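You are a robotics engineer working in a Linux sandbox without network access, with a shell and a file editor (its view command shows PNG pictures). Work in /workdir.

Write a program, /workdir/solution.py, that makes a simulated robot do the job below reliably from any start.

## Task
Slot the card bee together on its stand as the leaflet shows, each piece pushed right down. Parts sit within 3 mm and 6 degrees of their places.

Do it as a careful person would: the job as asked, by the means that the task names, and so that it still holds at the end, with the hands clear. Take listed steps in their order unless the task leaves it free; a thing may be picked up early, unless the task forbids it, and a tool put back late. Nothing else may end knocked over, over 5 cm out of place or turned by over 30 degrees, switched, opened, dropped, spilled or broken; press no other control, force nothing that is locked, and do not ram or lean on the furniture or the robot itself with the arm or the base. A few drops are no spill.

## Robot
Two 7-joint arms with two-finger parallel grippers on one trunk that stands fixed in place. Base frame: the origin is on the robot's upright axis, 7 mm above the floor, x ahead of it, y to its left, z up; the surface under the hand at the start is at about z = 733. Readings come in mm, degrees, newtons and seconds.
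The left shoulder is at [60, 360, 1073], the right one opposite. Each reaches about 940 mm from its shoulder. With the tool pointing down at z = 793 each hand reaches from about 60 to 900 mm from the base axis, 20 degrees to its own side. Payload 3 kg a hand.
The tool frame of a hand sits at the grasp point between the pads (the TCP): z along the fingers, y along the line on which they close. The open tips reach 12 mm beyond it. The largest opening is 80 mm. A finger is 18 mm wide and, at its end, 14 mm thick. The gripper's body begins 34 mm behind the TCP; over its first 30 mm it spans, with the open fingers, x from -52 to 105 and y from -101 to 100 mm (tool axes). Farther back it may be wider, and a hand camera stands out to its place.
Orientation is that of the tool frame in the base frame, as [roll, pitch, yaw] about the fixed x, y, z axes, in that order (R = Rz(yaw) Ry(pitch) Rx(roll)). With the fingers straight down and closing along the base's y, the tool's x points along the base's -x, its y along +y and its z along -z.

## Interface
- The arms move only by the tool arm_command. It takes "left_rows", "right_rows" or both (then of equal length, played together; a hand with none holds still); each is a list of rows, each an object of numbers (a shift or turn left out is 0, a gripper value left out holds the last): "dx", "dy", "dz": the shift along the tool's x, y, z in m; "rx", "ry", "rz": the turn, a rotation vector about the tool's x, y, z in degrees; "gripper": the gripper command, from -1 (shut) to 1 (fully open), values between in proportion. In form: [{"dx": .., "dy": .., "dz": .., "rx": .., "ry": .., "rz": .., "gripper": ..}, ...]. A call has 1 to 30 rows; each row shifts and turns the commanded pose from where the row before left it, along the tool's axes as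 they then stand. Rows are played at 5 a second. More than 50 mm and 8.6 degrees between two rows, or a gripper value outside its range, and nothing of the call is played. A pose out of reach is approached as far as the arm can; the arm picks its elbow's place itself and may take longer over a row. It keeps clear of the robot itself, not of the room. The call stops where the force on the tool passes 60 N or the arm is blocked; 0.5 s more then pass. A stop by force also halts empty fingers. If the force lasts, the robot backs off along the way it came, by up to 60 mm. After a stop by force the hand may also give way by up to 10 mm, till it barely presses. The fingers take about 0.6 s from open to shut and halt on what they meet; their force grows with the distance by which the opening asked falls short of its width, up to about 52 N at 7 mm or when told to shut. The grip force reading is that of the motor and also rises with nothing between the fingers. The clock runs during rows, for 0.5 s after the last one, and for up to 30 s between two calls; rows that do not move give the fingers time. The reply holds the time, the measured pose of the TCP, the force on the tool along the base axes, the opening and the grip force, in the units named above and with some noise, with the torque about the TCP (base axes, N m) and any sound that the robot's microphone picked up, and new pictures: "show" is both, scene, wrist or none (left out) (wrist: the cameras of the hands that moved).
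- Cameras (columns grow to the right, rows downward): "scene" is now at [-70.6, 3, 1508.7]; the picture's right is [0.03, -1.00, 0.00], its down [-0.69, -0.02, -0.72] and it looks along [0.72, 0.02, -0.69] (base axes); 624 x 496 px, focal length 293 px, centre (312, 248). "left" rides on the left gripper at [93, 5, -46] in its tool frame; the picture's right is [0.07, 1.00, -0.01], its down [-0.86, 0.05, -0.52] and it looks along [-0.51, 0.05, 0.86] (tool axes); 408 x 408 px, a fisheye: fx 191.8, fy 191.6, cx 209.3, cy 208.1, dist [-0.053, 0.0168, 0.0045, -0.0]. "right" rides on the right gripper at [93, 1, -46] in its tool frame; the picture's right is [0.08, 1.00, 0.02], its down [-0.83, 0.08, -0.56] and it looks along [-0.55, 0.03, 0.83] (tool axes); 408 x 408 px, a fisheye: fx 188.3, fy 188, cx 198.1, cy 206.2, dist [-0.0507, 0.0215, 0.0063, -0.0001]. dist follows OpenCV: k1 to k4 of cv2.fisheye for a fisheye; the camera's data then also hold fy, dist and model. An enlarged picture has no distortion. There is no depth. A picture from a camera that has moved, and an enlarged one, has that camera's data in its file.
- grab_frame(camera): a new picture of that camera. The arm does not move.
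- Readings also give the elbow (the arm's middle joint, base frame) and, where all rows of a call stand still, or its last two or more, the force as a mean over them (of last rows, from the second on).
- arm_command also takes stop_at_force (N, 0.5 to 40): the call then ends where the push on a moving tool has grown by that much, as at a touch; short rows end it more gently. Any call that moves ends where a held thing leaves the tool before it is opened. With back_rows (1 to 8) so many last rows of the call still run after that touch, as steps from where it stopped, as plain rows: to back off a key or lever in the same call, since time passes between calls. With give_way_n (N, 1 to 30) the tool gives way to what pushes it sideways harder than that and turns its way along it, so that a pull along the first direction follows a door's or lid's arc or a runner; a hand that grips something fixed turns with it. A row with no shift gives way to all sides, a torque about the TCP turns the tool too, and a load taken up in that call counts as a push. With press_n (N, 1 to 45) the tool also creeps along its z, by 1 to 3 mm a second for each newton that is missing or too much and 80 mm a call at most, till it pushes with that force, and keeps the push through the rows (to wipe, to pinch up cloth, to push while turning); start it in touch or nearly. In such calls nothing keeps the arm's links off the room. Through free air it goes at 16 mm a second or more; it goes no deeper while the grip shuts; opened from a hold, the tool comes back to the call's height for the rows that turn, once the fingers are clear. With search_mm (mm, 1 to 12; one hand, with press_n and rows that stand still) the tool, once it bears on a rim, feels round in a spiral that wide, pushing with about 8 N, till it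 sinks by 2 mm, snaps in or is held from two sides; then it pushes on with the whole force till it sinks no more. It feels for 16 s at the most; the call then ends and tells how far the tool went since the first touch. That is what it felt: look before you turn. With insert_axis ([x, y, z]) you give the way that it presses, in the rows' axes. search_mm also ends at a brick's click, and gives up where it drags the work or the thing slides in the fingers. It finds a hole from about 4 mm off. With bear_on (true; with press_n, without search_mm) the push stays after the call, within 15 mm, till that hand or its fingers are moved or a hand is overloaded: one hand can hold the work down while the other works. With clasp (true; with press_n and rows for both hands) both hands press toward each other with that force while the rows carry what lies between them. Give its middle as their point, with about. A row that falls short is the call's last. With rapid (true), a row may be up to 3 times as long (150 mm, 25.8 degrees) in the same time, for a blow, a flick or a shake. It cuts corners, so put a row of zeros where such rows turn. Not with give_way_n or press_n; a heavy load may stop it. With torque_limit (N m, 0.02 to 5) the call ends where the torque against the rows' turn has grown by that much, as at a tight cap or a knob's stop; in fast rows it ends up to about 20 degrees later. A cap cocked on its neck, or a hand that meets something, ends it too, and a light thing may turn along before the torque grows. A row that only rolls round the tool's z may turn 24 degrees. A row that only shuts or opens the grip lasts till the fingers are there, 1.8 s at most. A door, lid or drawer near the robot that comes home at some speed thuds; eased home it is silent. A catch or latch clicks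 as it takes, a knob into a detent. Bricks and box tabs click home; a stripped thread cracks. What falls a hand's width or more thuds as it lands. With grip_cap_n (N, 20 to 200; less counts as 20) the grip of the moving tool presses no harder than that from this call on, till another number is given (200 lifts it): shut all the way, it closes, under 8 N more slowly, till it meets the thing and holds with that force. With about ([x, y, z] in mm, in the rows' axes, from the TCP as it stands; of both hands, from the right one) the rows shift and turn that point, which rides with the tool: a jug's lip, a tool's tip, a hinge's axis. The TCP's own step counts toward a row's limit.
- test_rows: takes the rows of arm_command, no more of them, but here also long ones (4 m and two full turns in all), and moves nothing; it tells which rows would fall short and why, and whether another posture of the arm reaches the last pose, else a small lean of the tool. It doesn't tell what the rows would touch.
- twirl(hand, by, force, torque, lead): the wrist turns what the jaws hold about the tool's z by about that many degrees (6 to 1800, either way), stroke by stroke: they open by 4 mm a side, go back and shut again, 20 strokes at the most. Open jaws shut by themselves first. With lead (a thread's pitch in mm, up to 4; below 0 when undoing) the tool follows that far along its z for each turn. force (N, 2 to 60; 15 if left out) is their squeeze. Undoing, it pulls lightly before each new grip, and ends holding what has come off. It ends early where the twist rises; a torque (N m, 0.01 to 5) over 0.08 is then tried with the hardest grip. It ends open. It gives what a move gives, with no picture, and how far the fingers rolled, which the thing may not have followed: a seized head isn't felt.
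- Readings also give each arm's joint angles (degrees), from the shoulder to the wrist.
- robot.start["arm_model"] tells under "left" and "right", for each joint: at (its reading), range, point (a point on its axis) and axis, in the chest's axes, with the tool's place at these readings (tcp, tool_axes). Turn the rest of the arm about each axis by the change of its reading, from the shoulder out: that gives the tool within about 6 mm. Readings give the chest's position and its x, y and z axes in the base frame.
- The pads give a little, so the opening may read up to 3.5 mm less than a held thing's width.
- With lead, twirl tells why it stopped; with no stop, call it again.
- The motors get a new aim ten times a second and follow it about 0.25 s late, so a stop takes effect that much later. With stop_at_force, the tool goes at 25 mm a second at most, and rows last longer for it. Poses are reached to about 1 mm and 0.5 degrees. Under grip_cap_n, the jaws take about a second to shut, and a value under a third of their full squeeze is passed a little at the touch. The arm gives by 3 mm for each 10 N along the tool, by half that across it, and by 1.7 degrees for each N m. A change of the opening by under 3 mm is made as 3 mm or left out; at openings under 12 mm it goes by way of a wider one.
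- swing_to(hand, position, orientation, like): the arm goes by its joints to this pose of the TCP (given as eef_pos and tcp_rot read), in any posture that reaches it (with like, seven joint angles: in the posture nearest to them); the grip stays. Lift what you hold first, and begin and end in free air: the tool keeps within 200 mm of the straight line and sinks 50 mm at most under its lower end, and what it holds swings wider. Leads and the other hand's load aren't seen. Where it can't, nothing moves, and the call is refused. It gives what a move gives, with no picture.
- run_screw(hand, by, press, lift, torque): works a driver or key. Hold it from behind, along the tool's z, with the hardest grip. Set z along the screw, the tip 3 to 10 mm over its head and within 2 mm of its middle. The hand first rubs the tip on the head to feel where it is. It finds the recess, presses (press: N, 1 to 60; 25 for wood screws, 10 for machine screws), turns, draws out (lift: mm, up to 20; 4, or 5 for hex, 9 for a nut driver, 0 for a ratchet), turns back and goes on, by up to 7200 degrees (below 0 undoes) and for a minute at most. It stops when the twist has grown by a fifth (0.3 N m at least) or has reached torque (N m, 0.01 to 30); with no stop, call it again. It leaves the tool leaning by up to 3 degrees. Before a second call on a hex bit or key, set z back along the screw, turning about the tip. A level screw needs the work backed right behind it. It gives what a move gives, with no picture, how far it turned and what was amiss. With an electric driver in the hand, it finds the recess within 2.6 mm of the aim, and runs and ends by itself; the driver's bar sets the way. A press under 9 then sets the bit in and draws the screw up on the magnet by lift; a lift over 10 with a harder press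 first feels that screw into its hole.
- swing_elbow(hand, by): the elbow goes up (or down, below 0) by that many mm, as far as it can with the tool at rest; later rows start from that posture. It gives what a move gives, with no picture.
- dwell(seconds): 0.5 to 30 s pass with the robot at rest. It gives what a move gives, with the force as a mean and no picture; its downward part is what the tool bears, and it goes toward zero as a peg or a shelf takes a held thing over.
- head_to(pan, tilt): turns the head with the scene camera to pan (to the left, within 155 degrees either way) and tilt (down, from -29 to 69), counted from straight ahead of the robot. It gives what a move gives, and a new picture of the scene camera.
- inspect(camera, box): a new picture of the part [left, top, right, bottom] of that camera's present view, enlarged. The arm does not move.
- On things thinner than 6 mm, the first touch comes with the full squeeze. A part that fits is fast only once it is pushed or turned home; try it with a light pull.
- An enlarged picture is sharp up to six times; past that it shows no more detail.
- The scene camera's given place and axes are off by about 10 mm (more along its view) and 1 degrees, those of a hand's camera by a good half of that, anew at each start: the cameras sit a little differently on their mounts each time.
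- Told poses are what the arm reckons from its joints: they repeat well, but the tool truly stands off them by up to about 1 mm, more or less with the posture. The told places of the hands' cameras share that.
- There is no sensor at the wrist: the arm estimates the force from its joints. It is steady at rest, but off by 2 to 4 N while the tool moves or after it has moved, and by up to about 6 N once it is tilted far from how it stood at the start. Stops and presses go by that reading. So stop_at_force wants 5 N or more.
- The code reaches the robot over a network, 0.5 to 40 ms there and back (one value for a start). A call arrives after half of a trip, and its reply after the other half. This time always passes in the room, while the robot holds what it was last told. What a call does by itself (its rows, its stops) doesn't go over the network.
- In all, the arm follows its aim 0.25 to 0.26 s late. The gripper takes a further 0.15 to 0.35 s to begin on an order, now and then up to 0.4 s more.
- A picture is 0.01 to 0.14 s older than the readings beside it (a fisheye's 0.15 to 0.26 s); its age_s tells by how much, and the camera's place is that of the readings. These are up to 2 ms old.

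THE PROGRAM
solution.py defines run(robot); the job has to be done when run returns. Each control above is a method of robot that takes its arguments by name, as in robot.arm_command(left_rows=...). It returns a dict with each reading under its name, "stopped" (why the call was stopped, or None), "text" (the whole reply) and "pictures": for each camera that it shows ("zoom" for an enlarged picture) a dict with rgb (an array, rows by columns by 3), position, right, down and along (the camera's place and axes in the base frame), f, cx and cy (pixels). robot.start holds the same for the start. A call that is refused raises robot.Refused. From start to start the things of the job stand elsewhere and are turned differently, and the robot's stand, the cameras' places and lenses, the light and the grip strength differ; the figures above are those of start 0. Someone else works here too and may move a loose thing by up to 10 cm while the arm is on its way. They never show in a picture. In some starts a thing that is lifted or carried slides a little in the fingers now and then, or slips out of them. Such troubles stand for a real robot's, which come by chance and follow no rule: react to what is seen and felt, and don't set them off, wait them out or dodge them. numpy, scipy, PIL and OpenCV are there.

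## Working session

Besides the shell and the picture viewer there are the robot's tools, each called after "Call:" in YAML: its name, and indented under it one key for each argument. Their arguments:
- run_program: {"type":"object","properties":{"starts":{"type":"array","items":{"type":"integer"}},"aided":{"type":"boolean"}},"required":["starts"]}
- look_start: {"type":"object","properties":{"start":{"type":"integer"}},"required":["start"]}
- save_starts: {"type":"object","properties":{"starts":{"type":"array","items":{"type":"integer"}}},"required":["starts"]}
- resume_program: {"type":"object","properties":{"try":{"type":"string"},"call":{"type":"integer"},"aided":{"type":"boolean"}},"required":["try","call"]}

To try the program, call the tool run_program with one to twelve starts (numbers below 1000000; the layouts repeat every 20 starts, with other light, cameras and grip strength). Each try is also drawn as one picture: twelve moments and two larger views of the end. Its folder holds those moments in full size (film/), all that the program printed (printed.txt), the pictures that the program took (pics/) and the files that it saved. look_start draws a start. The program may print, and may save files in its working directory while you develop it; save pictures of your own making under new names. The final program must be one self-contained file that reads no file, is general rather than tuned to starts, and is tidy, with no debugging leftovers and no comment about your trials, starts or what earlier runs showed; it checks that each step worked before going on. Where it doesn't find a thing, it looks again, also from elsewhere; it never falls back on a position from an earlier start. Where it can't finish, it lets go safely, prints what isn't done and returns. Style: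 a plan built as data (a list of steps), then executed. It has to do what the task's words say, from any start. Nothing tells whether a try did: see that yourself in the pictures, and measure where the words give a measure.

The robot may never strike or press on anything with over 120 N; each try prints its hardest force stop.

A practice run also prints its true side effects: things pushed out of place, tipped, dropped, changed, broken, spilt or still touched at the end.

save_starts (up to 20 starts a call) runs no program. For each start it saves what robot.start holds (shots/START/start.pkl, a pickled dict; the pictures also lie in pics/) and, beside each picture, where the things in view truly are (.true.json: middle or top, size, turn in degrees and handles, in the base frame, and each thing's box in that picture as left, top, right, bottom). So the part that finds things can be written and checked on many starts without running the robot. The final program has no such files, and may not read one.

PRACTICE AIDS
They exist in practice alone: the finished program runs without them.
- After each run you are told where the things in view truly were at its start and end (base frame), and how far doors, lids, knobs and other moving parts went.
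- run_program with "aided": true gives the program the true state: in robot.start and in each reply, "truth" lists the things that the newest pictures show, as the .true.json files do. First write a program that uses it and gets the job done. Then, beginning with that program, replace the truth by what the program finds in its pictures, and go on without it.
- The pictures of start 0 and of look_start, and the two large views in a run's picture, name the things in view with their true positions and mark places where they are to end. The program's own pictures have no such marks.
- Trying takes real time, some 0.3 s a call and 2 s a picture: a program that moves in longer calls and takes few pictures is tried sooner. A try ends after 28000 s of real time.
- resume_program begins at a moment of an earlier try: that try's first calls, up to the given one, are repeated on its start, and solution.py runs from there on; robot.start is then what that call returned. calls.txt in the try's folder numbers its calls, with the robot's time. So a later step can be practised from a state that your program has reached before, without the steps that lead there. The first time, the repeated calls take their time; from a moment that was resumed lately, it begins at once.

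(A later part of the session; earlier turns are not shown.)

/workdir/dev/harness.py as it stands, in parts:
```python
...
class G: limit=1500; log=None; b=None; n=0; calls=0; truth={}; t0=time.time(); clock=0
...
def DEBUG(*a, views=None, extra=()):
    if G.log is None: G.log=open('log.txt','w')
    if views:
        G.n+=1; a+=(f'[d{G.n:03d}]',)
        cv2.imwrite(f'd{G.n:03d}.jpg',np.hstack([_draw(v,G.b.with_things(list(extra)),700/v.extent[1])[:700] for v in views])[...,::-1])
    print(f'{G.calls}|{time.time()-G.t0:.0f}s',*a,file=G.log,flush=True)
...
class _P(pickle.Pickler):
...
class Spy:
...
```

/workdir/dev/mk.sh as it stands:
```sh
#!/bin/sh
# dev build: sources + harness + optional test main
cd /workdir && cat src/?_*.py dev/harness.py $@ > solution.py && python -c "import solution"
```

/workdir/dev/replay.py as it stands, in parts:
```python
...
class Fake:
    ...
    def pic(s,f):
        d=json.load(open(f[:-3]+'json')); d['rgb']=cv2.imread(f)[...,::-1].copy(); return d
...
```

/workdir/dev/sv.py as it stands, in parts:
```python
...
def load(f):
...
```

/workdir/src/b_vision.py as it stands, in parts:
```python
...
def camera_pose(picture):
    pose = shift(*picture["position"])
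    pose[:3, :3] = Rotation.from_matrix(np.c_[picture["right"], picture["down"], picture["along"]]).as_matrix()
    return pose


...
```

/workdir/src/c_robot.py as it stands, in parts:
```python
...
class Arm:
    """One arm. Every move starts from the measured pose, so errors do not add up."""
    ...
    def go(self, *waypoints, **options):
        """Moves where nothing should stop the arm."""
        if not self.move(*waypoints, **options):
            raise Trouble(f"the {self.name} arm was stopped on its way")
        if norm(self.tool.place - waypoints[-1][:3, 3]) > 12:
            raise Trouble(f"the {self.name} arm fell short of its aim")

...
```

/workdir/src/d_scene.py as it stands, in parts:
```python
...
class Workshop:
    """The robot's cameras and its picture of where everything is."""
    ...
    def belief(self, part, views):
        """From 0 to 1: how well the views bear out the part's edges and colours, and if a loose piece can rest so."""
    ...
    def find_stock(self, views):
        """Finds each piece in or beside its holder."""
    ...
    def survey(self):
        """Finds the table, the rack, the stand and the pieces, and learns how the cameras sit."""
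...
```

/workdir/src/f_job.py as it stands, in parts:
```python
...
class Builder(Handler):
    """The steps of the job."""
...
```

```bash
cd /workdir && cat dev/harness.py | head -120; cat dev/lg.sh; sh dev/lg.sh 030_start212 | head -60; ls runs/030_start212 | head -60
```

```text
# ======================= dev harness
import pickle, time, traceback, os, copy
np.set_printoptions(precision=1, suppress=True, linewidth=200, legacy='1.25')
class G: limit=1500; log=None; b=None; n=0; calls=0; truth={}; t0=time.time(); clock=0
def _draw(view, things, sc):
    im=cv2.resize(view.lens['rgb'],None,fx=sc,fy=sc,interpolation=cv2.INTER_CUBIC)
    for p in things:
        m=match_edges(p,view,things+view.hands,0)
        ok=((np.abs(m.offsets)<np.maximum(1.3,.4*norm(m.gains))[:,None])*m.strengths).max(axis=1,initial=0)>0.2
        for (u,v),o in zip((view.pixels(m.points)+.5)*sc-.5,ok):
            cv2.circle(im,(int(u*16),int(v*16)),8,(0,255,255) if o else (255,0,255),-1,cv2.LINE_AA,4)
    return im
def DEBUG(*a, views=None, extra=()):
    if G.log is None: G.log=open('log.txt','w')
    if views:
        G.n+=1; a+=(f'[d{G.n:03d}]',)
        cv2.imwrite(f'd{G.n:03d}.jpg',np.hstack([_draw(v,G.b.with_things(list(extra)),700/v.extent[1])[:700] for v in views])[...,::-1])
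    print(f'{G.calls}|{time.time()-G.t0:.0f}s',*a,file=G.log,flush=True)
def STEP(b,title,done,troubled):
    G.b=b; DEBUG('=====',title,'(recover)'*troubled); b.done_=[PLAN.index(x) for x in done]; SAVE(b)
def LOAD(robot,path):
    b=Builder.__new__(Builder); b.variety=np.random.default_rng(0); b.__dict__.update(_U(open(path,'rb')).load()); G.b=b
    for a in b.arms: a.play([{}])
    return b,{PLAN[i] for i in b.done_}
class _P(pickle.Pickler):
    def persistent_id(s,o):
        if isinstance(o,Spy): return 'robot'
        if isinstance(o,(Shape,type)):
            for k,v in globals().items():
                if v is o and k!='Rotation': return k
class _U(pickle.Unpickler):
    def persistent_load(s,k): return G.robot if k=='robot' else PLAN[k][-1] if isinstance(k,int) else globals()[k]
def SAVE(b):
    d={k:v for k,v in b.__dict__.items() if k!='first_view'}
    _P(open(f'state{G.calls}.pkl','wb')).dump(d)
class Spy:
    def __init__(s,r): s.r=r; s.start=r.start; s.Refused=r.Refused
    def __getattr__(s,n):
        def f(**k):
            if G.calls>G.limit: raise SystemError('call limit')
            try: r=getattr(s.r,n)(**k)
            except s.Refused as e: DEBUG('REFUSED',n,e); raise
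            finally: G.calls+=1
            x=[l for l in r['text'].split('\n') if not l.startswith(('right_','left_','chest','head','clock')) and 'of its own' not in l and 'stops so far' not in l and l.strip()[-1:]!='N']
            if (r.get('stopped') or 'heard' in r['text'] or 'short by' in r['text']) and n!='test_rows':
                h='left' if 'left_rows' in k or k.get('hand')=='left' else 'right'
                DEBUG('  !',n,{a:b for a,b in k.items() if 'rows' not in a},' '.join(x)[:300],r.get(h+'_eef_pos'),r.get(h+'_ft_force'),r.get(h+'_grip_width'),*([r.get(h+'_tcp_rot'),r.get(h+'_joint angles')] if 'short by' in r['text'] else []))
            return r
        return f
_run=run
def run(robot):
    G.robot=Spy(robot); G.t0=time.time(); pickle.dump(robot.start,open('start.pkl','wb'))
    try: (MAIN if 'MAIN' in globals() else _run)(G.robot)
    except Exception: print(traceback.format_exc()[-120:]); DEBUG(traceback.format_exc())
    if G.b:
        SAVE(G.b); DEBUG('END k',round(G.b.size.value,3),'z',G.b.table.place[2].round(1),'slab',G.b.slab.place,heading_of(G.b.slab.pose[:,0]).round(1),'cpu',round(time.process_time()))

def TRUE(robot,name,near=None):
    T=robot.grab_frame(camera='scene')['truth']; T=T['things'] if isinstance(T,dict) else T
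    T=[t for t in T if name in t['name']]
    t=min(T,key=lambda t:0 if near is None else norm(np.array(t['centre'])-near))
    return np.array([*t['centre'],t['yaw'],t['tilt']],float)
#!/bin/sh
# brief log: lg.sh RUN [from-call] [to-call]
grep -vE "sight \[|seated|home |take |  bee |route|changed by|straighten|odds|=====.*[^)]$| post " /workdir/runs/$1/log.txt | awk -F'|' -v a=${2:-0} -v b=${3:-99999} '$1>=a && $1<=b' | sed 's/; the commanded pose[^[]*/ /; s/stops so far: [0-9]*, the hardest at//; s/  */ /g; s/\.0,/,/g' | cut -c1-180
44|84s felt 0.05335234695610325
44|87s survey [0.83, 0.94, 0.79, 0.79, 0.85, 0.86, 0.88, 0.88, 0.45, 0.54, 0.95] [d001]
55|180s stroke left [578.8 42.9 765.2] 171 20 76 -1.6 [-2.7 1.6 -4.8] [ 1.3 -7.6 15.1]
69|200s refind rack [694.4 212.6 742.1] [0.83, 0.78, 0.78, 0.83, 0.84, 0.91, 0.9, 0.46, 0.96] [d002]
118|258s TROUBLE the large black disc was not found
118|258s ===== large disc onto the middle (recover)
137|278s refind stand [ 520.5 -148.2 741.3] [0.92, 0.9] [d008]
147|289s refind rack [694.3 212.8 741.6] [0.8, 0.8, 0.78, 0.83, 0.93, 0.9, 0.95] [d009]
159|307s seek large black disc [648. 304. 769.1] [647.1 305.1 782.5] [-0.28, 0.56, 0.78] 0.3661761 [d010]
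168|323s seek large black disc [608. 272. 817.1] [653. 303.8 773.5] [-0.59, -0.79, 0.16] 0.4381536 [d011]
177|339s seek large black disc [632. 192. 769.1] [650.4 299.3 776.9] [-0.65, -0.72, 0.23] 0.4082849 [d012]
186|357s seek small black disc [648. 312. 769.1] [641.5 308. 776.9] [-0.48, 0.34, 0.81] 0.37614184617996216 [d013]
195|371s seek small black disc [616. 272. 817.1] [642.9 309.2 777.2] [-0.49, -0.77, 0.41] 0.3824598789215088 [d014]
206|387s seek small black disc [696. 264. 745.1] [644.8 307.7 781.3] [-0.46, 0.17, 0.87] 0.31338023190072944 [d015]
209|392s TROUBLE the large black disc was not found
209|392s ===== large disc onto the middle (recover)
222|405s refind stand [ 520.6 -148.2 741.3] [0.9, 0.91] [d017]
233|418s refind rack [694.2 212.9 741.6] [0.79, 0.79, 0.79, 0.84, 0.9, 0.89, 0.96] [d018]
245|436s seek large black disc [648. 296. 785.1] [644.3 303.8 783.2] [-0.36, 0.57, 0.74] 0.35935426 [d019]
256|453s seek large black disc [648. 72. 745.1] [680.5 101.4 741.9] [0.09, -0.09, 0.99] 0.7568317 [d020]
265|470s seek small black disc [640. 312. 769.1] [641.3 306.9 780. ] [-0.39, 0.24, 0.89] 0.3611223101615906 [d021]
276|485s seek small black disc [688. 256. 745.1] [644.8 305.7 773.5] [-0.56, -0.45, 0.7] 0.3438611328601837 [d022]
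287|502s seek small black disc [640. 72. 745.1] [672.5 62.1 731.6] [-0.2, -0.62, 0.76] 0.0040970051689160295 [d023]
297|511s edge (0, -1, 0) [ 0.7 -2. 0. 0. 0. 0.5] [d025]
297|511s miss [-102.9 594.3 27.7] -373.6
299|621s TROUBLE there is no room for the fingers at the large black disc
299|621s ===== large disc onto the middle (recover)
310|646s refind stand [ 520.5 -148.1 741.3] [0.92, 0.9] [d026]
320|657s refind rack [694.2 212.6 741.6] [0.8, 0.79, 0.79, 0.84, 0.92, 0.9, 0.95] [d027]
332|679s seek large black disc [672. 280. 809.1] [646.9 304.5 784.2] [-0.23, 0.51, 0.83] 0.3823860287666321 [d028]
343|696s seek large black disc [696. 320. 753.1] [648.7 306.6 781.2] [-0.23, 0.48, 0.85] 0.3427715301513672 [d029]
353|713s seek large black disc [624. 312. 769.1] [644.7 296.4 788.8] [-0.31, -0.95, 0.1] 0.4419073164463043 [d030]
362|731s seek small black disc [672. 280. 809.1] [644.9 307.6 778.2] [-0.35, 0.33, 0.88] 0.3659571409225464 [d031]
373|746s seek small black disc [696. 320. 753.1] [641.1 310.7 778.2] [-0.37, 0.03, 0.93] 0.32266903451336515 [d032]
382|761s seek small black disc [624. 312. 769.1] [641.5 304.4 779.2] [-0.58, 0.2, 0.79] 0.3430376946926117 [d033]
385|766s TROUBLE the large black disc was not found
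385|766s ===== large disc onto the middle (recover)
398|779s refind stand [ 520.7 -148.2 741.3] [0.9, 0.91] [d035]
408|789s refind rack [694.1 212.6 741.6] [0.79, 0.8, 0.79, 0.84, 0.91, 0.88, 0.94] [d036]
420|808s seek large black disc [624. 296. 817.1] [650.1 307.2 777.3] [-0.31, 0.57, 0.76] 0.3472779393196106 [d037]
431|825s seek large black disc [720. 216. 745.1] [688.8 93.9 733.2] [0.03, 0.41, 0.91] 0.22537790536880492 [d038]
442|840s seek large black disc [ 528. -232. 745.1] [ 560.7 -213.9 742.8] [0.17, -0.3, 0.94] 0.004451894116558274 [d039]
451|858s seek small black disc [672. 280. 809.1] [644.7 312.3 776.9] [-0.39, -0.09, 0.92] 0.3760165274143219 [d040]
462|873s seek small black disc [696. 320. 753.1] [652.7 312.6 768.1] [-0.58, 0.08, 0.81] 0.3699910640716553 [d041]
473|888s seek small black disc [720. 216. 745.1] [662.3 298.1 783.3] [-0.56, -0.38, 0.74] 0.29990002512931824 [d042]
476|892s TROUBLE the large black disc was not found
476|892s ===== large disc onto the middle (recover)
489|903s refind stand [ 520.6 -148.3 741.3] [0.91, 0.91] [d044]
500|914s refind rack [694.2 213. 741.6] [0.8, 0.77, 0.82, 0.84, 0.9, 0.82, 0.96] [d045]
512|934s seek large black disc [616. 272. 817.1] [648.1 302.4 780.5] [-0.58, -0.81, 0.1] 0.3115256588334738 [d046]
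523|952s seek large black disc [ 528. -232. 745.1] [ 561.1 -226.2 728. ] [0.27, -0.65, 0.71] 0.003939906320164392 [d047]
532|965s seek large black disc [328. 504. 817.1] [675.6 99. 702. ] [-0.15, -0.06, 0.99] 0.0 [d048]
541|983s seek small black disc [648. 304. 769.1] [644.7 307.6 778.5] [-0.57, -0.49, 0.65] 0.3341197967529297 [d049]
550|995s seek small black disc [328. 448. 817.1] [638.7 305. 718.6] [0.16, -0.89, 0.42] 0.0 [d050]
559|1010s seek small black disc [624. 200. 777.1] [639.2 307. 778.1] [-0.57, -0.43, 0.7] 0.3846374452114105 [d051]
562|1014s TROUBLE the large black disc was not found
562|1014s ===== large disc onto the middle (recover)
575|1025s refind stand [ 520.8 -148.3 741.3] [0.88, 0.9] [d053]
585|1034s refind rack [694.3 213.2 741.6] [0.8, 0.76, 0.81, 0.86, 0.9, 0.83, 0.95] [d054]
599|1052s seek large black disc [624. 144. 753.1] [672. 99.5 735.3] [0.05, 0.28, 0.96] 0.23340890407562254 [d055]
calls.txt
d001.jpg
d002.jpg
d003.jpg
d004.jpg
d005.jpg
d006.jpg
d007.jpg
d008.jpg
d009.jpg
d010.jpg
d011.jpg
d012.jpg
d013.jpg
d014.jpg
d015.jpg
d016.jpg
d017.jpg
d018.jpg
d019.jpg
d020.jpg
d021.jpg
d022.jpg
d023.jpg
d024.jpg
d025.jpg
d026.jpg
d027.jpg
d028.jpg
d029.jpg
d030.jpg
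d031.jpg
d032.jpg
d033.jpg
d034.jpg
d035.jpg
d036.jpg
d037.jpg
d038.jpg
d039.jpg
d040.jpg
d041.jpg
d042.jpg
d043.jpg
d044.jpg
d045.jpg
d046.jpg
d047.jpg
d048.jpg
d049.jpg
d050.jpg
d051.jpg
d052.jpg
d053.jpg
d054.jpg
d055.jpg
d056.jpg
d057.jpg
d058.jpg
d059.jpg
```

View /workdir/runs/030_start212/d002.jpg

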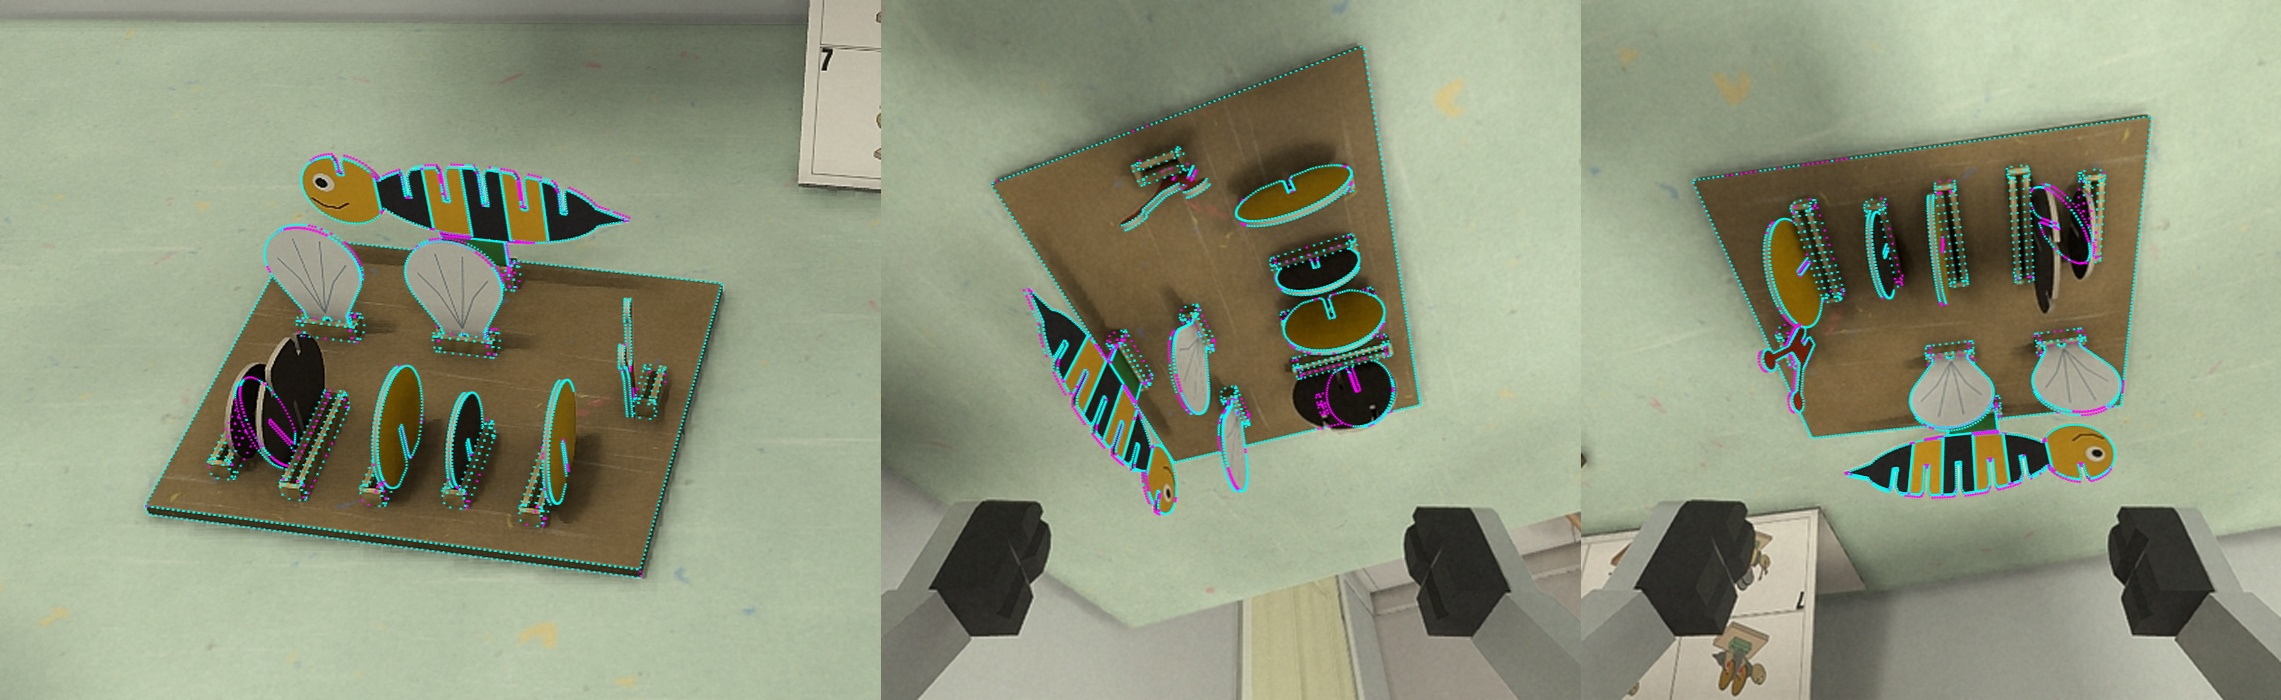

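View /workdir/runs/030_start212/d010.jpg

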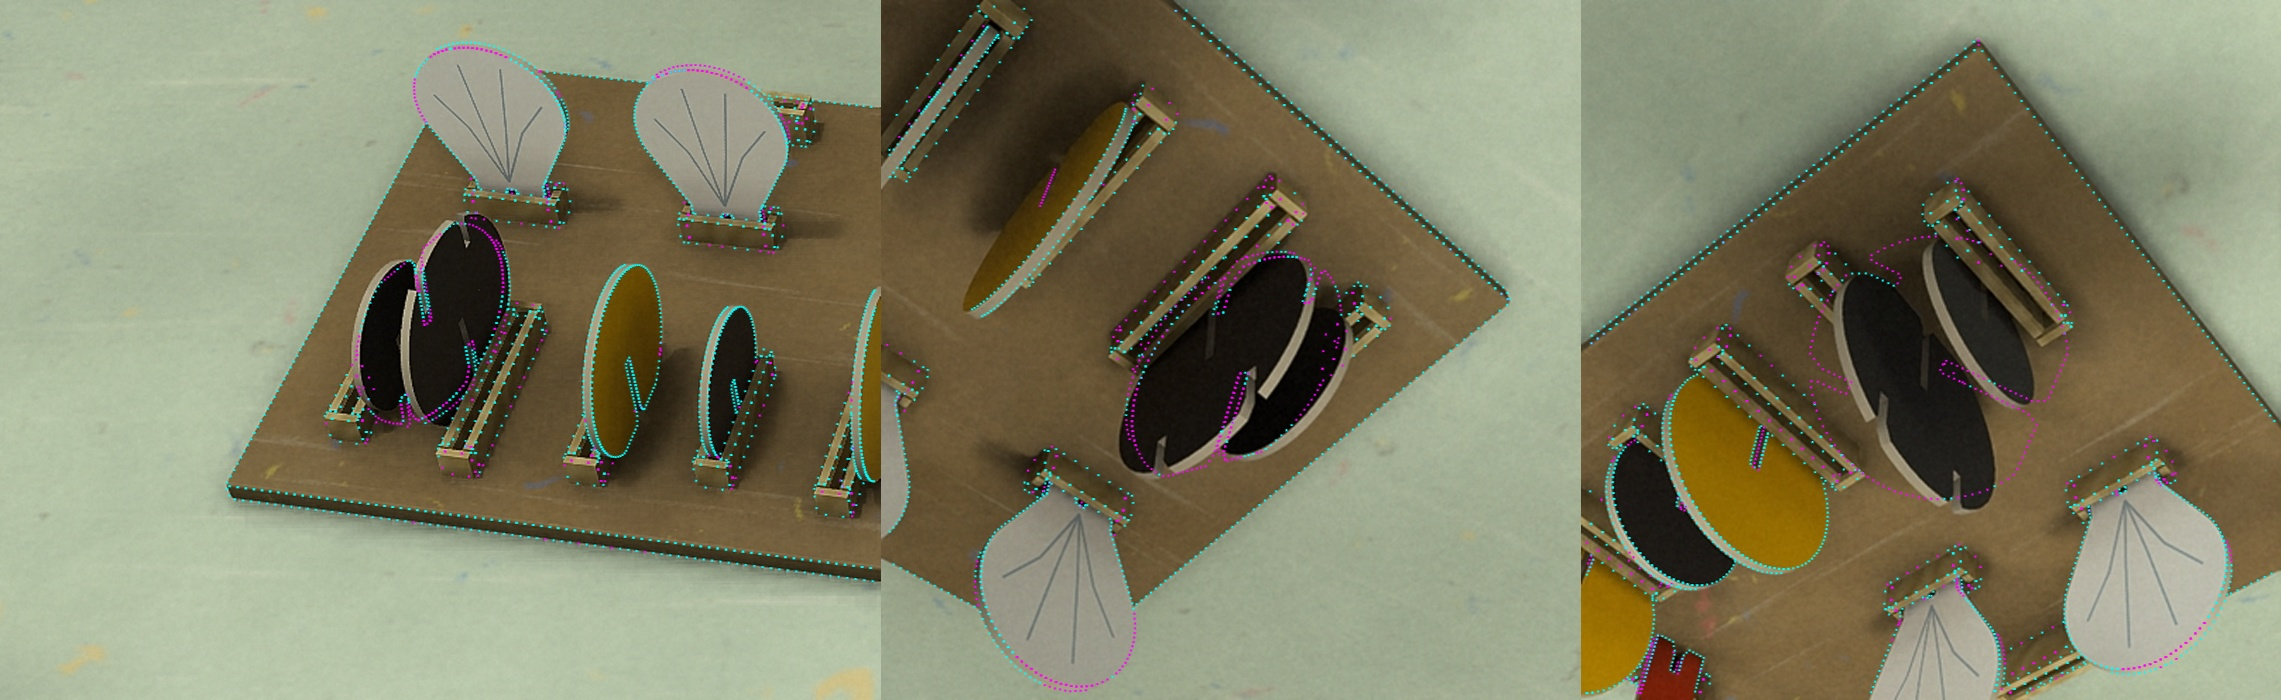

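```bash
cd /workdir && cat dev/replay.py; cat /tmp/t8.py; cat dev/ed.py; ls dev; ls shots | head -50; head -60 runs/030_start212/calls.txt | cut -c1-150
```

```text
"""offline: kinematic fake robot that hands out a run's zoom pictures in order"""
import sys, glob, json, pickle, os
sys.path.insert(0,'/workdir')
import solution as S
from solution import *
class Fake:
    class Refused(Exception): pass
    def __init__(s, run, first=0, arms=None):
        n=int(run.split('start')[1].split('_')[0]); s.dir=f'/workdir/runs/{run}/pics'
        f=f'/workdir/shots/{n}/start.pkl'
        s.start=pickle.load(open(f if os.path.exists(f) else f'/workdir/runs/{run}/start.pkl','rb'))
        s.r={k:v for k,v in s.start.items() if k!='pictures'}
        s.T={h:shift(*s.r[h+'_eef_pos'])@turn('xyz',s.r[h+'_tcp_rot']) for h in ('left','right')}
        s.seek(first)
    def seek(s,first):
        n=sum('inspect' in l for l in open(s.dir+'/../calls.txt').readlines()[:max(first-1,0)])
        s.files=sorted(glob.glob(s.dir+'/*_zoom.png'),key=lambda f:int(os.path.basename(f).split('_')[0]))[n:]
    def pic(s,f):
        d=json.load(open(f[:-3]+'json')); d['rgb']=cv2.imread(f)[...,::-1].copy(); return d
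    def reply(s,**k):
        for h,T in s.T.items():
            s.r[h+'_eef_pos']=T[:3,3].tolist(); s.r[h+'_tcp_rot']=Rotation.from_matrix(T[:3,:3]).as_euler('xyz',degrees=True).tolist()
        return dict(s.r,stopped=None,text='',**k)
    def arm_command(s,**k):
        for h in s.T:
            for r in k.get(h+'_rows',[]):
                s.T[h]=s.T[h]@poses_from([r.get(a,0)*m for a,m in zip(('dx','dy','dz','rx','ry','rz'),(1000,1000,1000,1,1,1))])
                if 'gripper' in r: s.r[h+'_grip_width']=max(2.5,(r['gripper']+1)*40)
        return s.reply()
    def test_rows(s,**k): return s.reply()
    def head_to(s,**k): return s.reply(pictures={'scene':s.pic(sorted(glob.glob(s.dir+'/*_scene.png'))[1])})
    def inspect(s,**k): return s.reply(pictures={'zoom':s.pic(s.files.pop(0))})
def state(run,call):
    f=Fake(run,call+1); S.G.robot=S.Spy(f); S.G.calls=call
    class U(S._U):
        def find_class(s,m,n):
            return getattr(S,n) if hasattr(S,n) and not m.startswith(('numpy','itertools','builtins')) else super().find_class(m,n)
    b=Builder.__new__(Builder); b.__dict__.update(Builder(S.G.robot).__dict__); b.__dict__.update(U(open(f'/workdir/runs/{run}/state{call}.pkl','rb')).load()); S.G.b=b
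    for a in b.arms: f.T[a.name]=a.tool.pose; f.r[a.name+'_grip_width']=a.opening; f.r[a.name+'_elbow']=a.elbow
    return b,f
os.makedirs('/workdir/tmp',exist_ok=True); os.chdir('/workdir/tmp'); S.G.log=sys.stdout
import sys,time; sys.path.insert(0,'/workdir/dev')
from replay import *
S.DEBUG=lambda *a,**k: None
Arm.straighten=lambda *a: None
osp=Workshop.sight_pads
def sp(b,arm):
    arm.go(camera_pose(f.pic(f.files[0]))@np.linalg.inv(arm.camera_in_tool)); return osp(b,arm)
Workshop.sight_pads=sp
for run in sys.argv[1:]:
    n=run.split('start')[1]; d=json.load(open(f'/workdir/shots/{n}/pics/000_scene.true.json')); T=d['things'] if isinstance(d,dict) else d
    r=[t for t in T if 'rack' in t['name']][0]; kt,zt=max(r['size'])/280,r['foot_top_z'][0]
    f=Fake(run); b=Builder(f); S.G.b=b
    calls=[]; of=S.fit
    def spy(*a): calls.append(a); return of(*a)
    S.fit=spy
    try: b.survey()
    except Exception as e: print(n,'fail',e); S.fit=of; continue
    S.fit=of
    sights,free,things,_,_=[c for c in calls if len(c[1])>12][-1]
    pickle.dump((sights,free,things,b.table,b.size,[c.mount for c in b.cameras.values()],kt,zt,b.rack,b.stand,T),open(f'/tmp/sv{n}.pkl','wb'))
    print(n,'saved')
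def sub(p,*pairs):
    p='/workdir/src/'+p if '/' not in p else p
    s=open(p).read()
    for a,b in zip(pairs[::2],pairs[1::2]):
        if isinstance(a,tuple):
            i=s.index(a[0]); j=s.index(a[1],i) if a[1] else len(s); s=s[:i]+b+s[j:]
        else:
            assert a in s,(p,a)
            s=s.replace(a,b)
    open(p,'w').write(s)
aided1.py
base.py
bench_make.py
ed.py
harness.py
ld.py
lg.sh
mk.sh
mont.py
r2.py
rect.py
refine.py
replay.py
res.sh
sizes.py
src_013
src_020
sv.py
t_cards.py
t_col.py
t_edge.py
t_lay.py
t_pad.py
top.py
truths.py
x_drag.py
x_inject.py
x_res.py
x_t.py
0
1
10
101
102
103
105
107
108
11
110
117
12
13
137
14
15
16
17
18
19
2
20
21
22
23
24
25
26
27
28
29
3
30
31
32
33
34
35
36
37
38
39
4
40
41
42
43
44
45
1 3.1 s arm_command
2 4.8 s arm_command
3 8.7 s arm_command
4 10.3 s arm_command
5 11.4 s head_to
6 11.5 s inspect
7 12.4 s inspect
8 12.5 s inspect
9 12.6 s inspect
10 12.7 s inspect
11 14.3 s arm_command
12 15.0 s arm_command
13 15.0 s inspect
14 16.4 s arm_command
15 17.1 s arm_command
16 17.1 s inspect
17 17.1 s inspect
18 18.8 s arm_command
19 19.5 s arm_command
20 19.5 s inspect
21 21.1 s arm_command
22 21.8 s arm_command
23 21.8 s inspect
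24 21.9 s inspect
25 25.9 s arm_command
26 26.9 s arm_command
27 26.9 s inspect
28 31.2 s arm_command
29 32.9 s arm_command
30 37.4 s arm_command
31 39.0 s arm_command
32 39.1 s inspect
33 41.2 s arm_command
34 42.1 s arm_command
35 42.9 s arm_command
36 42.9 s inspect
37 45.8 s arm_command
38 46.8 s arm_command
39 47.5 s arm_command
40 47.5 s inspect
41 66.8 s arm_command
42 68.3 s arm_command
43 70.2 s arm_command
44 72.9 s arm_command
45 76.9 s arm_command
46 77.8 s arm_command
47 79.2 s arm_command
48 81.7 s arm_command
49 83.0 s arm_command
50 85.0 s arm_command
51 88.2 s arm_command
52 94.7 s arm_command
53 101.2 s arm_command
54 107.8 s arm_command
55 109.1 s arm_command
56 111.0 s arm_command
57 113.5 s arm_command
58 116.6 s arm_command
59 118.3 s arm_command
60 118.3 s inspect
```

```bash
cd /workdir && python3 - <<'E'
import json,glob,numpy as np
np.set_printoptions(precision=1,suppress=True,linewidth=200)
d=json.load(open('shots/0/pics/000_scene.true.json')); T=d['things'] if isinstance(d,dict) else d
for t in T: print({k:v for k,v in t.items() if k not in('box',)})
E
cat > /tmp/t9.py <<'E'
# replay survey up to find_stock and pickle the state with the views
import sys,time; sys.path.insert(0,'/workdir/dev')
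from replay import *
S.DEBUG=lambda *a,**k: None
Arm.straighten=lambda *a: None
osp=Workshop.sight_pads
def sp(b,arm):
    arm.go(camera_pose(f.pic(f.files[0]))@np.linalg.inv(arm.camera_in_tool)); return osp(b,arm)
Workshop.sight_pads=sp
class Stop(Exception): pass
def fs(b,views):
    b.views_=views; d=dict(b.__dict__)
    S._P(open(f'/tmp/fs{n}.pkl','wb')).dump(d); raise Stop
Workshop.find_stock=fs
for run in sys.argv[1:]:
    n=run.split('start')[1]
    f=Fake(run); S.G.robot=S.Spy(f); S.G.calls=0; b=Builder(S.G.robot); S.G.b=b
    try: b.survey()
    except Stop: print(n,'saved')
    except Exception as e: print(n,'fail',e)
E
export OMP_NUM_THREADS=1; sh dev/mk.sh; (python3 /tmp/t9.py 030_start209 030_start211 030_start212 030_start214 030_start215 030_start216 &  python3 /tmp/t9.py 021_start101 021_start103 021_start105 021_start107 021_start108 021_start110; wait)
```

```text
{'name': 'bee stand', 'centre': [772.0, -199.0, 748.0], 'size': [132.0, 85.0, 30.0], 'yaw': -87.0, 'tilt': 0, 'foot_top_z': [733.0, 763.0]}
{'name': 'card bee body', 'centre': [773.0, 155.0, 782.0], 'size': [190.0, 3.0, 83.0], 'yaw': -80.0, 'tilt': 0, 'foot_top_z': [741.0, 823.0]}
{'name': 'small black card disc', 'centre': [597.0, 191.0, 764.0], 'size': [3.0, 51.0, 47.0], 'yaw': 106.0, 'tilt': 0, 'foot_top_z': [741.0, 788.0]}
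{'name': 'yellow card disc', 'centre': [620.0, 110.0, 770.0], 'size': [3.0, 64.0, 59.0], 'yaw': 106.0, 'tilt': 0, 'foot_top_z': [741.0, 800.0]}
{'name': 'large black card disc', 'centre': [608.0, 150.0, 774.0], 'size': [3.0, 72.0, 66.0], 'yaw': 106.0, 'tilt': 0, 'foot_top_z': [741.0, 807.0]}
{'name': 'yellow card disc', 'centre': [643.0, 28.0, 770.0], 'size': [3.0, 64.0, 59.0], 'yaw': 106.0, 'tilt': 0, 'foot_top_z': [741.0, 800.0]}
{'name': 'small black card disc', 'centre': [638.0, 57.0, 764.0], 'size': [3.0, 51.0, 47.0], 'yaw': 113.0, 'tilt': 0, 'foot_top_z': [741.0, 788.0]}
{'name': 'card wing', 'centre': [690.0, 198.0, 779.0], 'size': [54.0, 3.0, 75.0], 'yaw': -74.0, 'tilt': 0, 'foot_top_z': [740.0, 818.0]}
{'name': 'card wing', 'centre': [711.0, 121.0, 779.0], 'size': [54.0, 3.0, 75.0], 'yaw': -74.0, 'tilt': 0, 'foot_top_z': [740.0, 818.0]}
{'name': 'card feeler piece', 'centre': [717.0, 16.0, 770.0], 'size': [3.0, 49.0, 58.0], 'yaw': -79.0, 'tilt': 0, 'foot_top_z': [741.0, 799.0]}
{'name': 'bee parts rack', 'centre': [679.0, 112.0, 744.0], 'size': [264.0, 221.0, 23.0], 'yaw': -74.0, 'tilt': 0, 'foot_top_z': [733.0, 756.0]}
101 saved
103 saved
105 saved
107 saved
108 saved
110 saved
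209 saved
211 saved
212 saved
214 saved
215 saved
216 saved/tmp/t9.py:13: DeprecationWarning: Pickle, copy, and deepcopy support will be removed from itertools in Python 3.14.
  S._P(open(f'/tmp/fs{n}.pkl','wb')).dump(d); raise Stop
/tmp/t9.py:13: DeprecationWarning: Pickle, copy, and deepcopy support will be removed from itertools in Python 3.14.
  S._P(open(f'/tmp/fs{n}.pkl','wb')).dump(d); raise Stop
```

```bash
cd /workdir && python3 - <<'E'
import json,glob,numpy as np
np.set_printoptions(precision=1,suppress=True,linewidth=200)
H={'wing':[(-85,35),(0,35)],'body':[(-10,96)],'feeler':[(118,10)],'yellow':[(-15,-62),(75,-62)],'large':[(-60,-62)],'small':[(-105,-62),(30,-62)]}
rows={k:[] for k in H}
for f in glob.glob('shots/*/pics/000_scene.true.json'):
    d=json.load(open(f)); T=d['things'] if isinstance(d,dict) else d
    r=[t for t in T if 'rack' in t['name']]
    if not r: continue
    r=r[0]; k=r['size'][0]/280; a=np.radians(r['yaw']); R=np.array([[np.cos(a),-np.sin(a)],[np.sin(a),np.cos(a)]])
    for t in T:
        for n in H:
            if n in t['name']:
                p=(np.array(t['centre'][:2])-r['centre'][:2])@R
                o=min((p-np.array(h)*k for h in H[n]),key=np.linalg.norm)
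                rows[n].append([*o,(t['yaw']-r['yaw']+90)%180-90,t['tilt']])
for n,v in rows.items():
    v=np.array(v); print(n,len(v),'min',v.min(0),'max',v.max(0),'off share',(np.abs(v[:,:2]-np.median(v[:,:2],0)).max(1)>3).mean().round(2))
E
grep -A14 -i "start" runs/030_start212/printed.txt | head -5; ls runs/030_start212 | grep -v "^d0\|state"
```

```text
wing 134 min [-0.8 -1.4  0.   0. ] max [0.8 1.3 0.  0. ] off share 0.0
body 67 min [ -9.7 -14.4 -10.    0. ] max [ 5.4 11.8  4.   0. ] off share 0.54
feeler 67 min [-12.6  -9.  -19.    0. ] max [14.2 14.1 15.   1. ] off share 0.6
yellow 134 min [-12.5  -7.5  -7.    0. ] max [12.1  9.4  9.   0. ] off share 0.39
large 67 min [-12.7  -5.3 -10.    0. ] max [14.2  7.   4.   0. ] off share 0.43
small 134 min [-13.5  -8.6 -18.    0. ] max [15.4  9.7 18.   0. ] off share 0.43
calls.txt
film
film.png
log.txt
pics
printed.txt
solution.py
start.pkl
```

```bash
cd /workdir && cat dev/bench_make.py; ls /tmp/*.pkl | head -60; ls /tmp/*.py; cat > /tmp/t10.py <<'E'
import sys,time; sys.path.insert(0,'/workdir/dev')
from replay import *
import warnings; warnings.simplefilter('ignore')
def load(n):
    S.G.robot=None
    class U(S._U):
        def find_class(s,m,n):
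            return getattr(S,n) if hasattr(S,n) and not m.startswith(('numpy','itertools','builtins')) else super().find_class(m,n)
    b=Builder.__new__(Builder); b.__dict__.update(U(open(f'/tmp/fs{n}.pkl','rb')).load()); S.G.b=b
    return b
if __name__=='__main__':
  for n in sys.argv[1:]:
    b=load(n); t=time.time(); b.find_stock(b.views_)
    S.DEBUG(n,[round(b.belief(p,b.views_),2) for p in b.pieces],round(time.time()-t,1),views=b.views_)
E
export OMP_NUM_THREADS=1; python3 /tmp/t10.py 212
```

```text
"""collect the close views of every seek in the given runs"""
import sys,re; sys.path.insert(0,'/workdir/dev')
from replay import *
def cases(run):
    L=open(f'/workdir/runs/{run}/log.txt').read()
    states=sorted(int(re.findall(r'state(\d+)',f)[0]) for f in glob.glob(f'/workdir/runs/{run}/state*.pkl'))
    for m in re.finditer(r'^(\d+)\|\d+s seek (.*?) \[(.*?)\] \[(.*?)\] \[(.*?)\] (\S+) \[(d\d+)\]',L,re.M):
        call=int(m[1]); yield run,call,m[2],np.array(m[3].split(),float),np.array(m[4].split(),float),float(m[6]),m[7],min(s for s in states if s>=call),max(s for s in states if s<call)
def setup(run,call,name,place,got,belief,d,nxt,prev):
    b0,_=state(run,prev); b,f=state(run,nxt); f.seek(call+1); n=len(f.files); f.seek(0); files=f.files[len(f.files)-n-3:len(f.files)-n]
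    cand=[p for p in b.pieces if p.shape.name==name and p not in b.mounted.values()] or [p for p in b.pieces if p.shape.name==name]
    piece=min(cand,key=lambda p:norm(p.middle-got) if p in b.things else 40)
    if piece in b.things: b.lose(piece)
    piece.put(b0.pieces[b.pieces.index(piece)].pose,b.table)
    arm=min(b.arms,key=lambda a:a.distance_to(place)); views=[]
    spots=(b.table.pose@table_poses(range(250,850,10),range(-600,800,10),[0]))[:,:3,3]
    for k,fn in enumerate(files):
        pic=f.pic(fn); hands=hand_parts(camera_pose(pic)@np.linalg.inv(arm.camera_in_tool),80)[:2] if k else [p for a in b.arms for p in a.parts]
        views.append(View(pic,b.cameras[arm if k else None],hands,b.things,spots[b.inland(spots)>10]))
    b.fit(b.things,views,{v.stance:2*ARM_ERROR for v in views},5)
    return b,piece,views
def one(c):
    b,piece,views=setup(*c); t=time.process_time()
    belief=b.pin_down(piece,views,c[3])
    if belief<0.75: cv2.imwrite(f'/tmp/bench_{c[0][9:]}_{c[6]}.jpg',np.hstack([S._draw(v,b.with_things([piece]),700/v.extent[1])[:700] for v in views])[...,::-1])
    return f"{c[0][:3]}/{c[0][9:]} {c[6]} {c[2][:7]:7s} was {c[5]:.2f} now {belief:.2f} {piece.middle.round()} {piece.upper_normal.round(1)} {time.process_time()-t:.0f}s"
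if __name__=='__main__':
    from multiprocessing import Pool
    C=[c for a in sys.argv[1:] for c in cases(a.split(':')[0]) if ':' not in a or c[6][1:].lstrip('0') in a.split(':')[1].split(',')]
    for o in Pool(2).imap(one,C): print(o,flush=True)
/tmp/fs101.pkl
/tmp/fs103.pkl
/tmp/fs105.pkl
/tmp/fs107.pkl
/tmp/fs108.pkl
/tmp/fs110.pkl
/tmp/fs209.pkl
/tmp/fs211.pkl
/tmp/fs212.pkl
/tmp/fs214.pkl
/tmp/fs215.pkl
/tmp/fs216.pkl
/tmp/sv101.pkl
/tmp/sv103.pkl
/tmp/sv105.pkl
/tmp/sv107.pkl
/tmp/sv108.pkl
/tmp/sv110.pkl
/tmp/sv41.pkl
/tmp/sv43.pkl
/tmp/sv45.pkl
/tmp/sv47.pkl
/tmp/t1.py
/tmp/t2.py
/tmp/t3.py
/tmp/t4.py
/tmp/t5.py
/tmp/t6.py
/tmp/t7.py
/tmp/t8.py
/tmp/t9.py
/tmp/x.py
0|7s 212 [0.79, 0.78, 0.84, 0.85, 0.88, 0.88, 0.38, 0.54, 0.95] 7.2 [d001]
```

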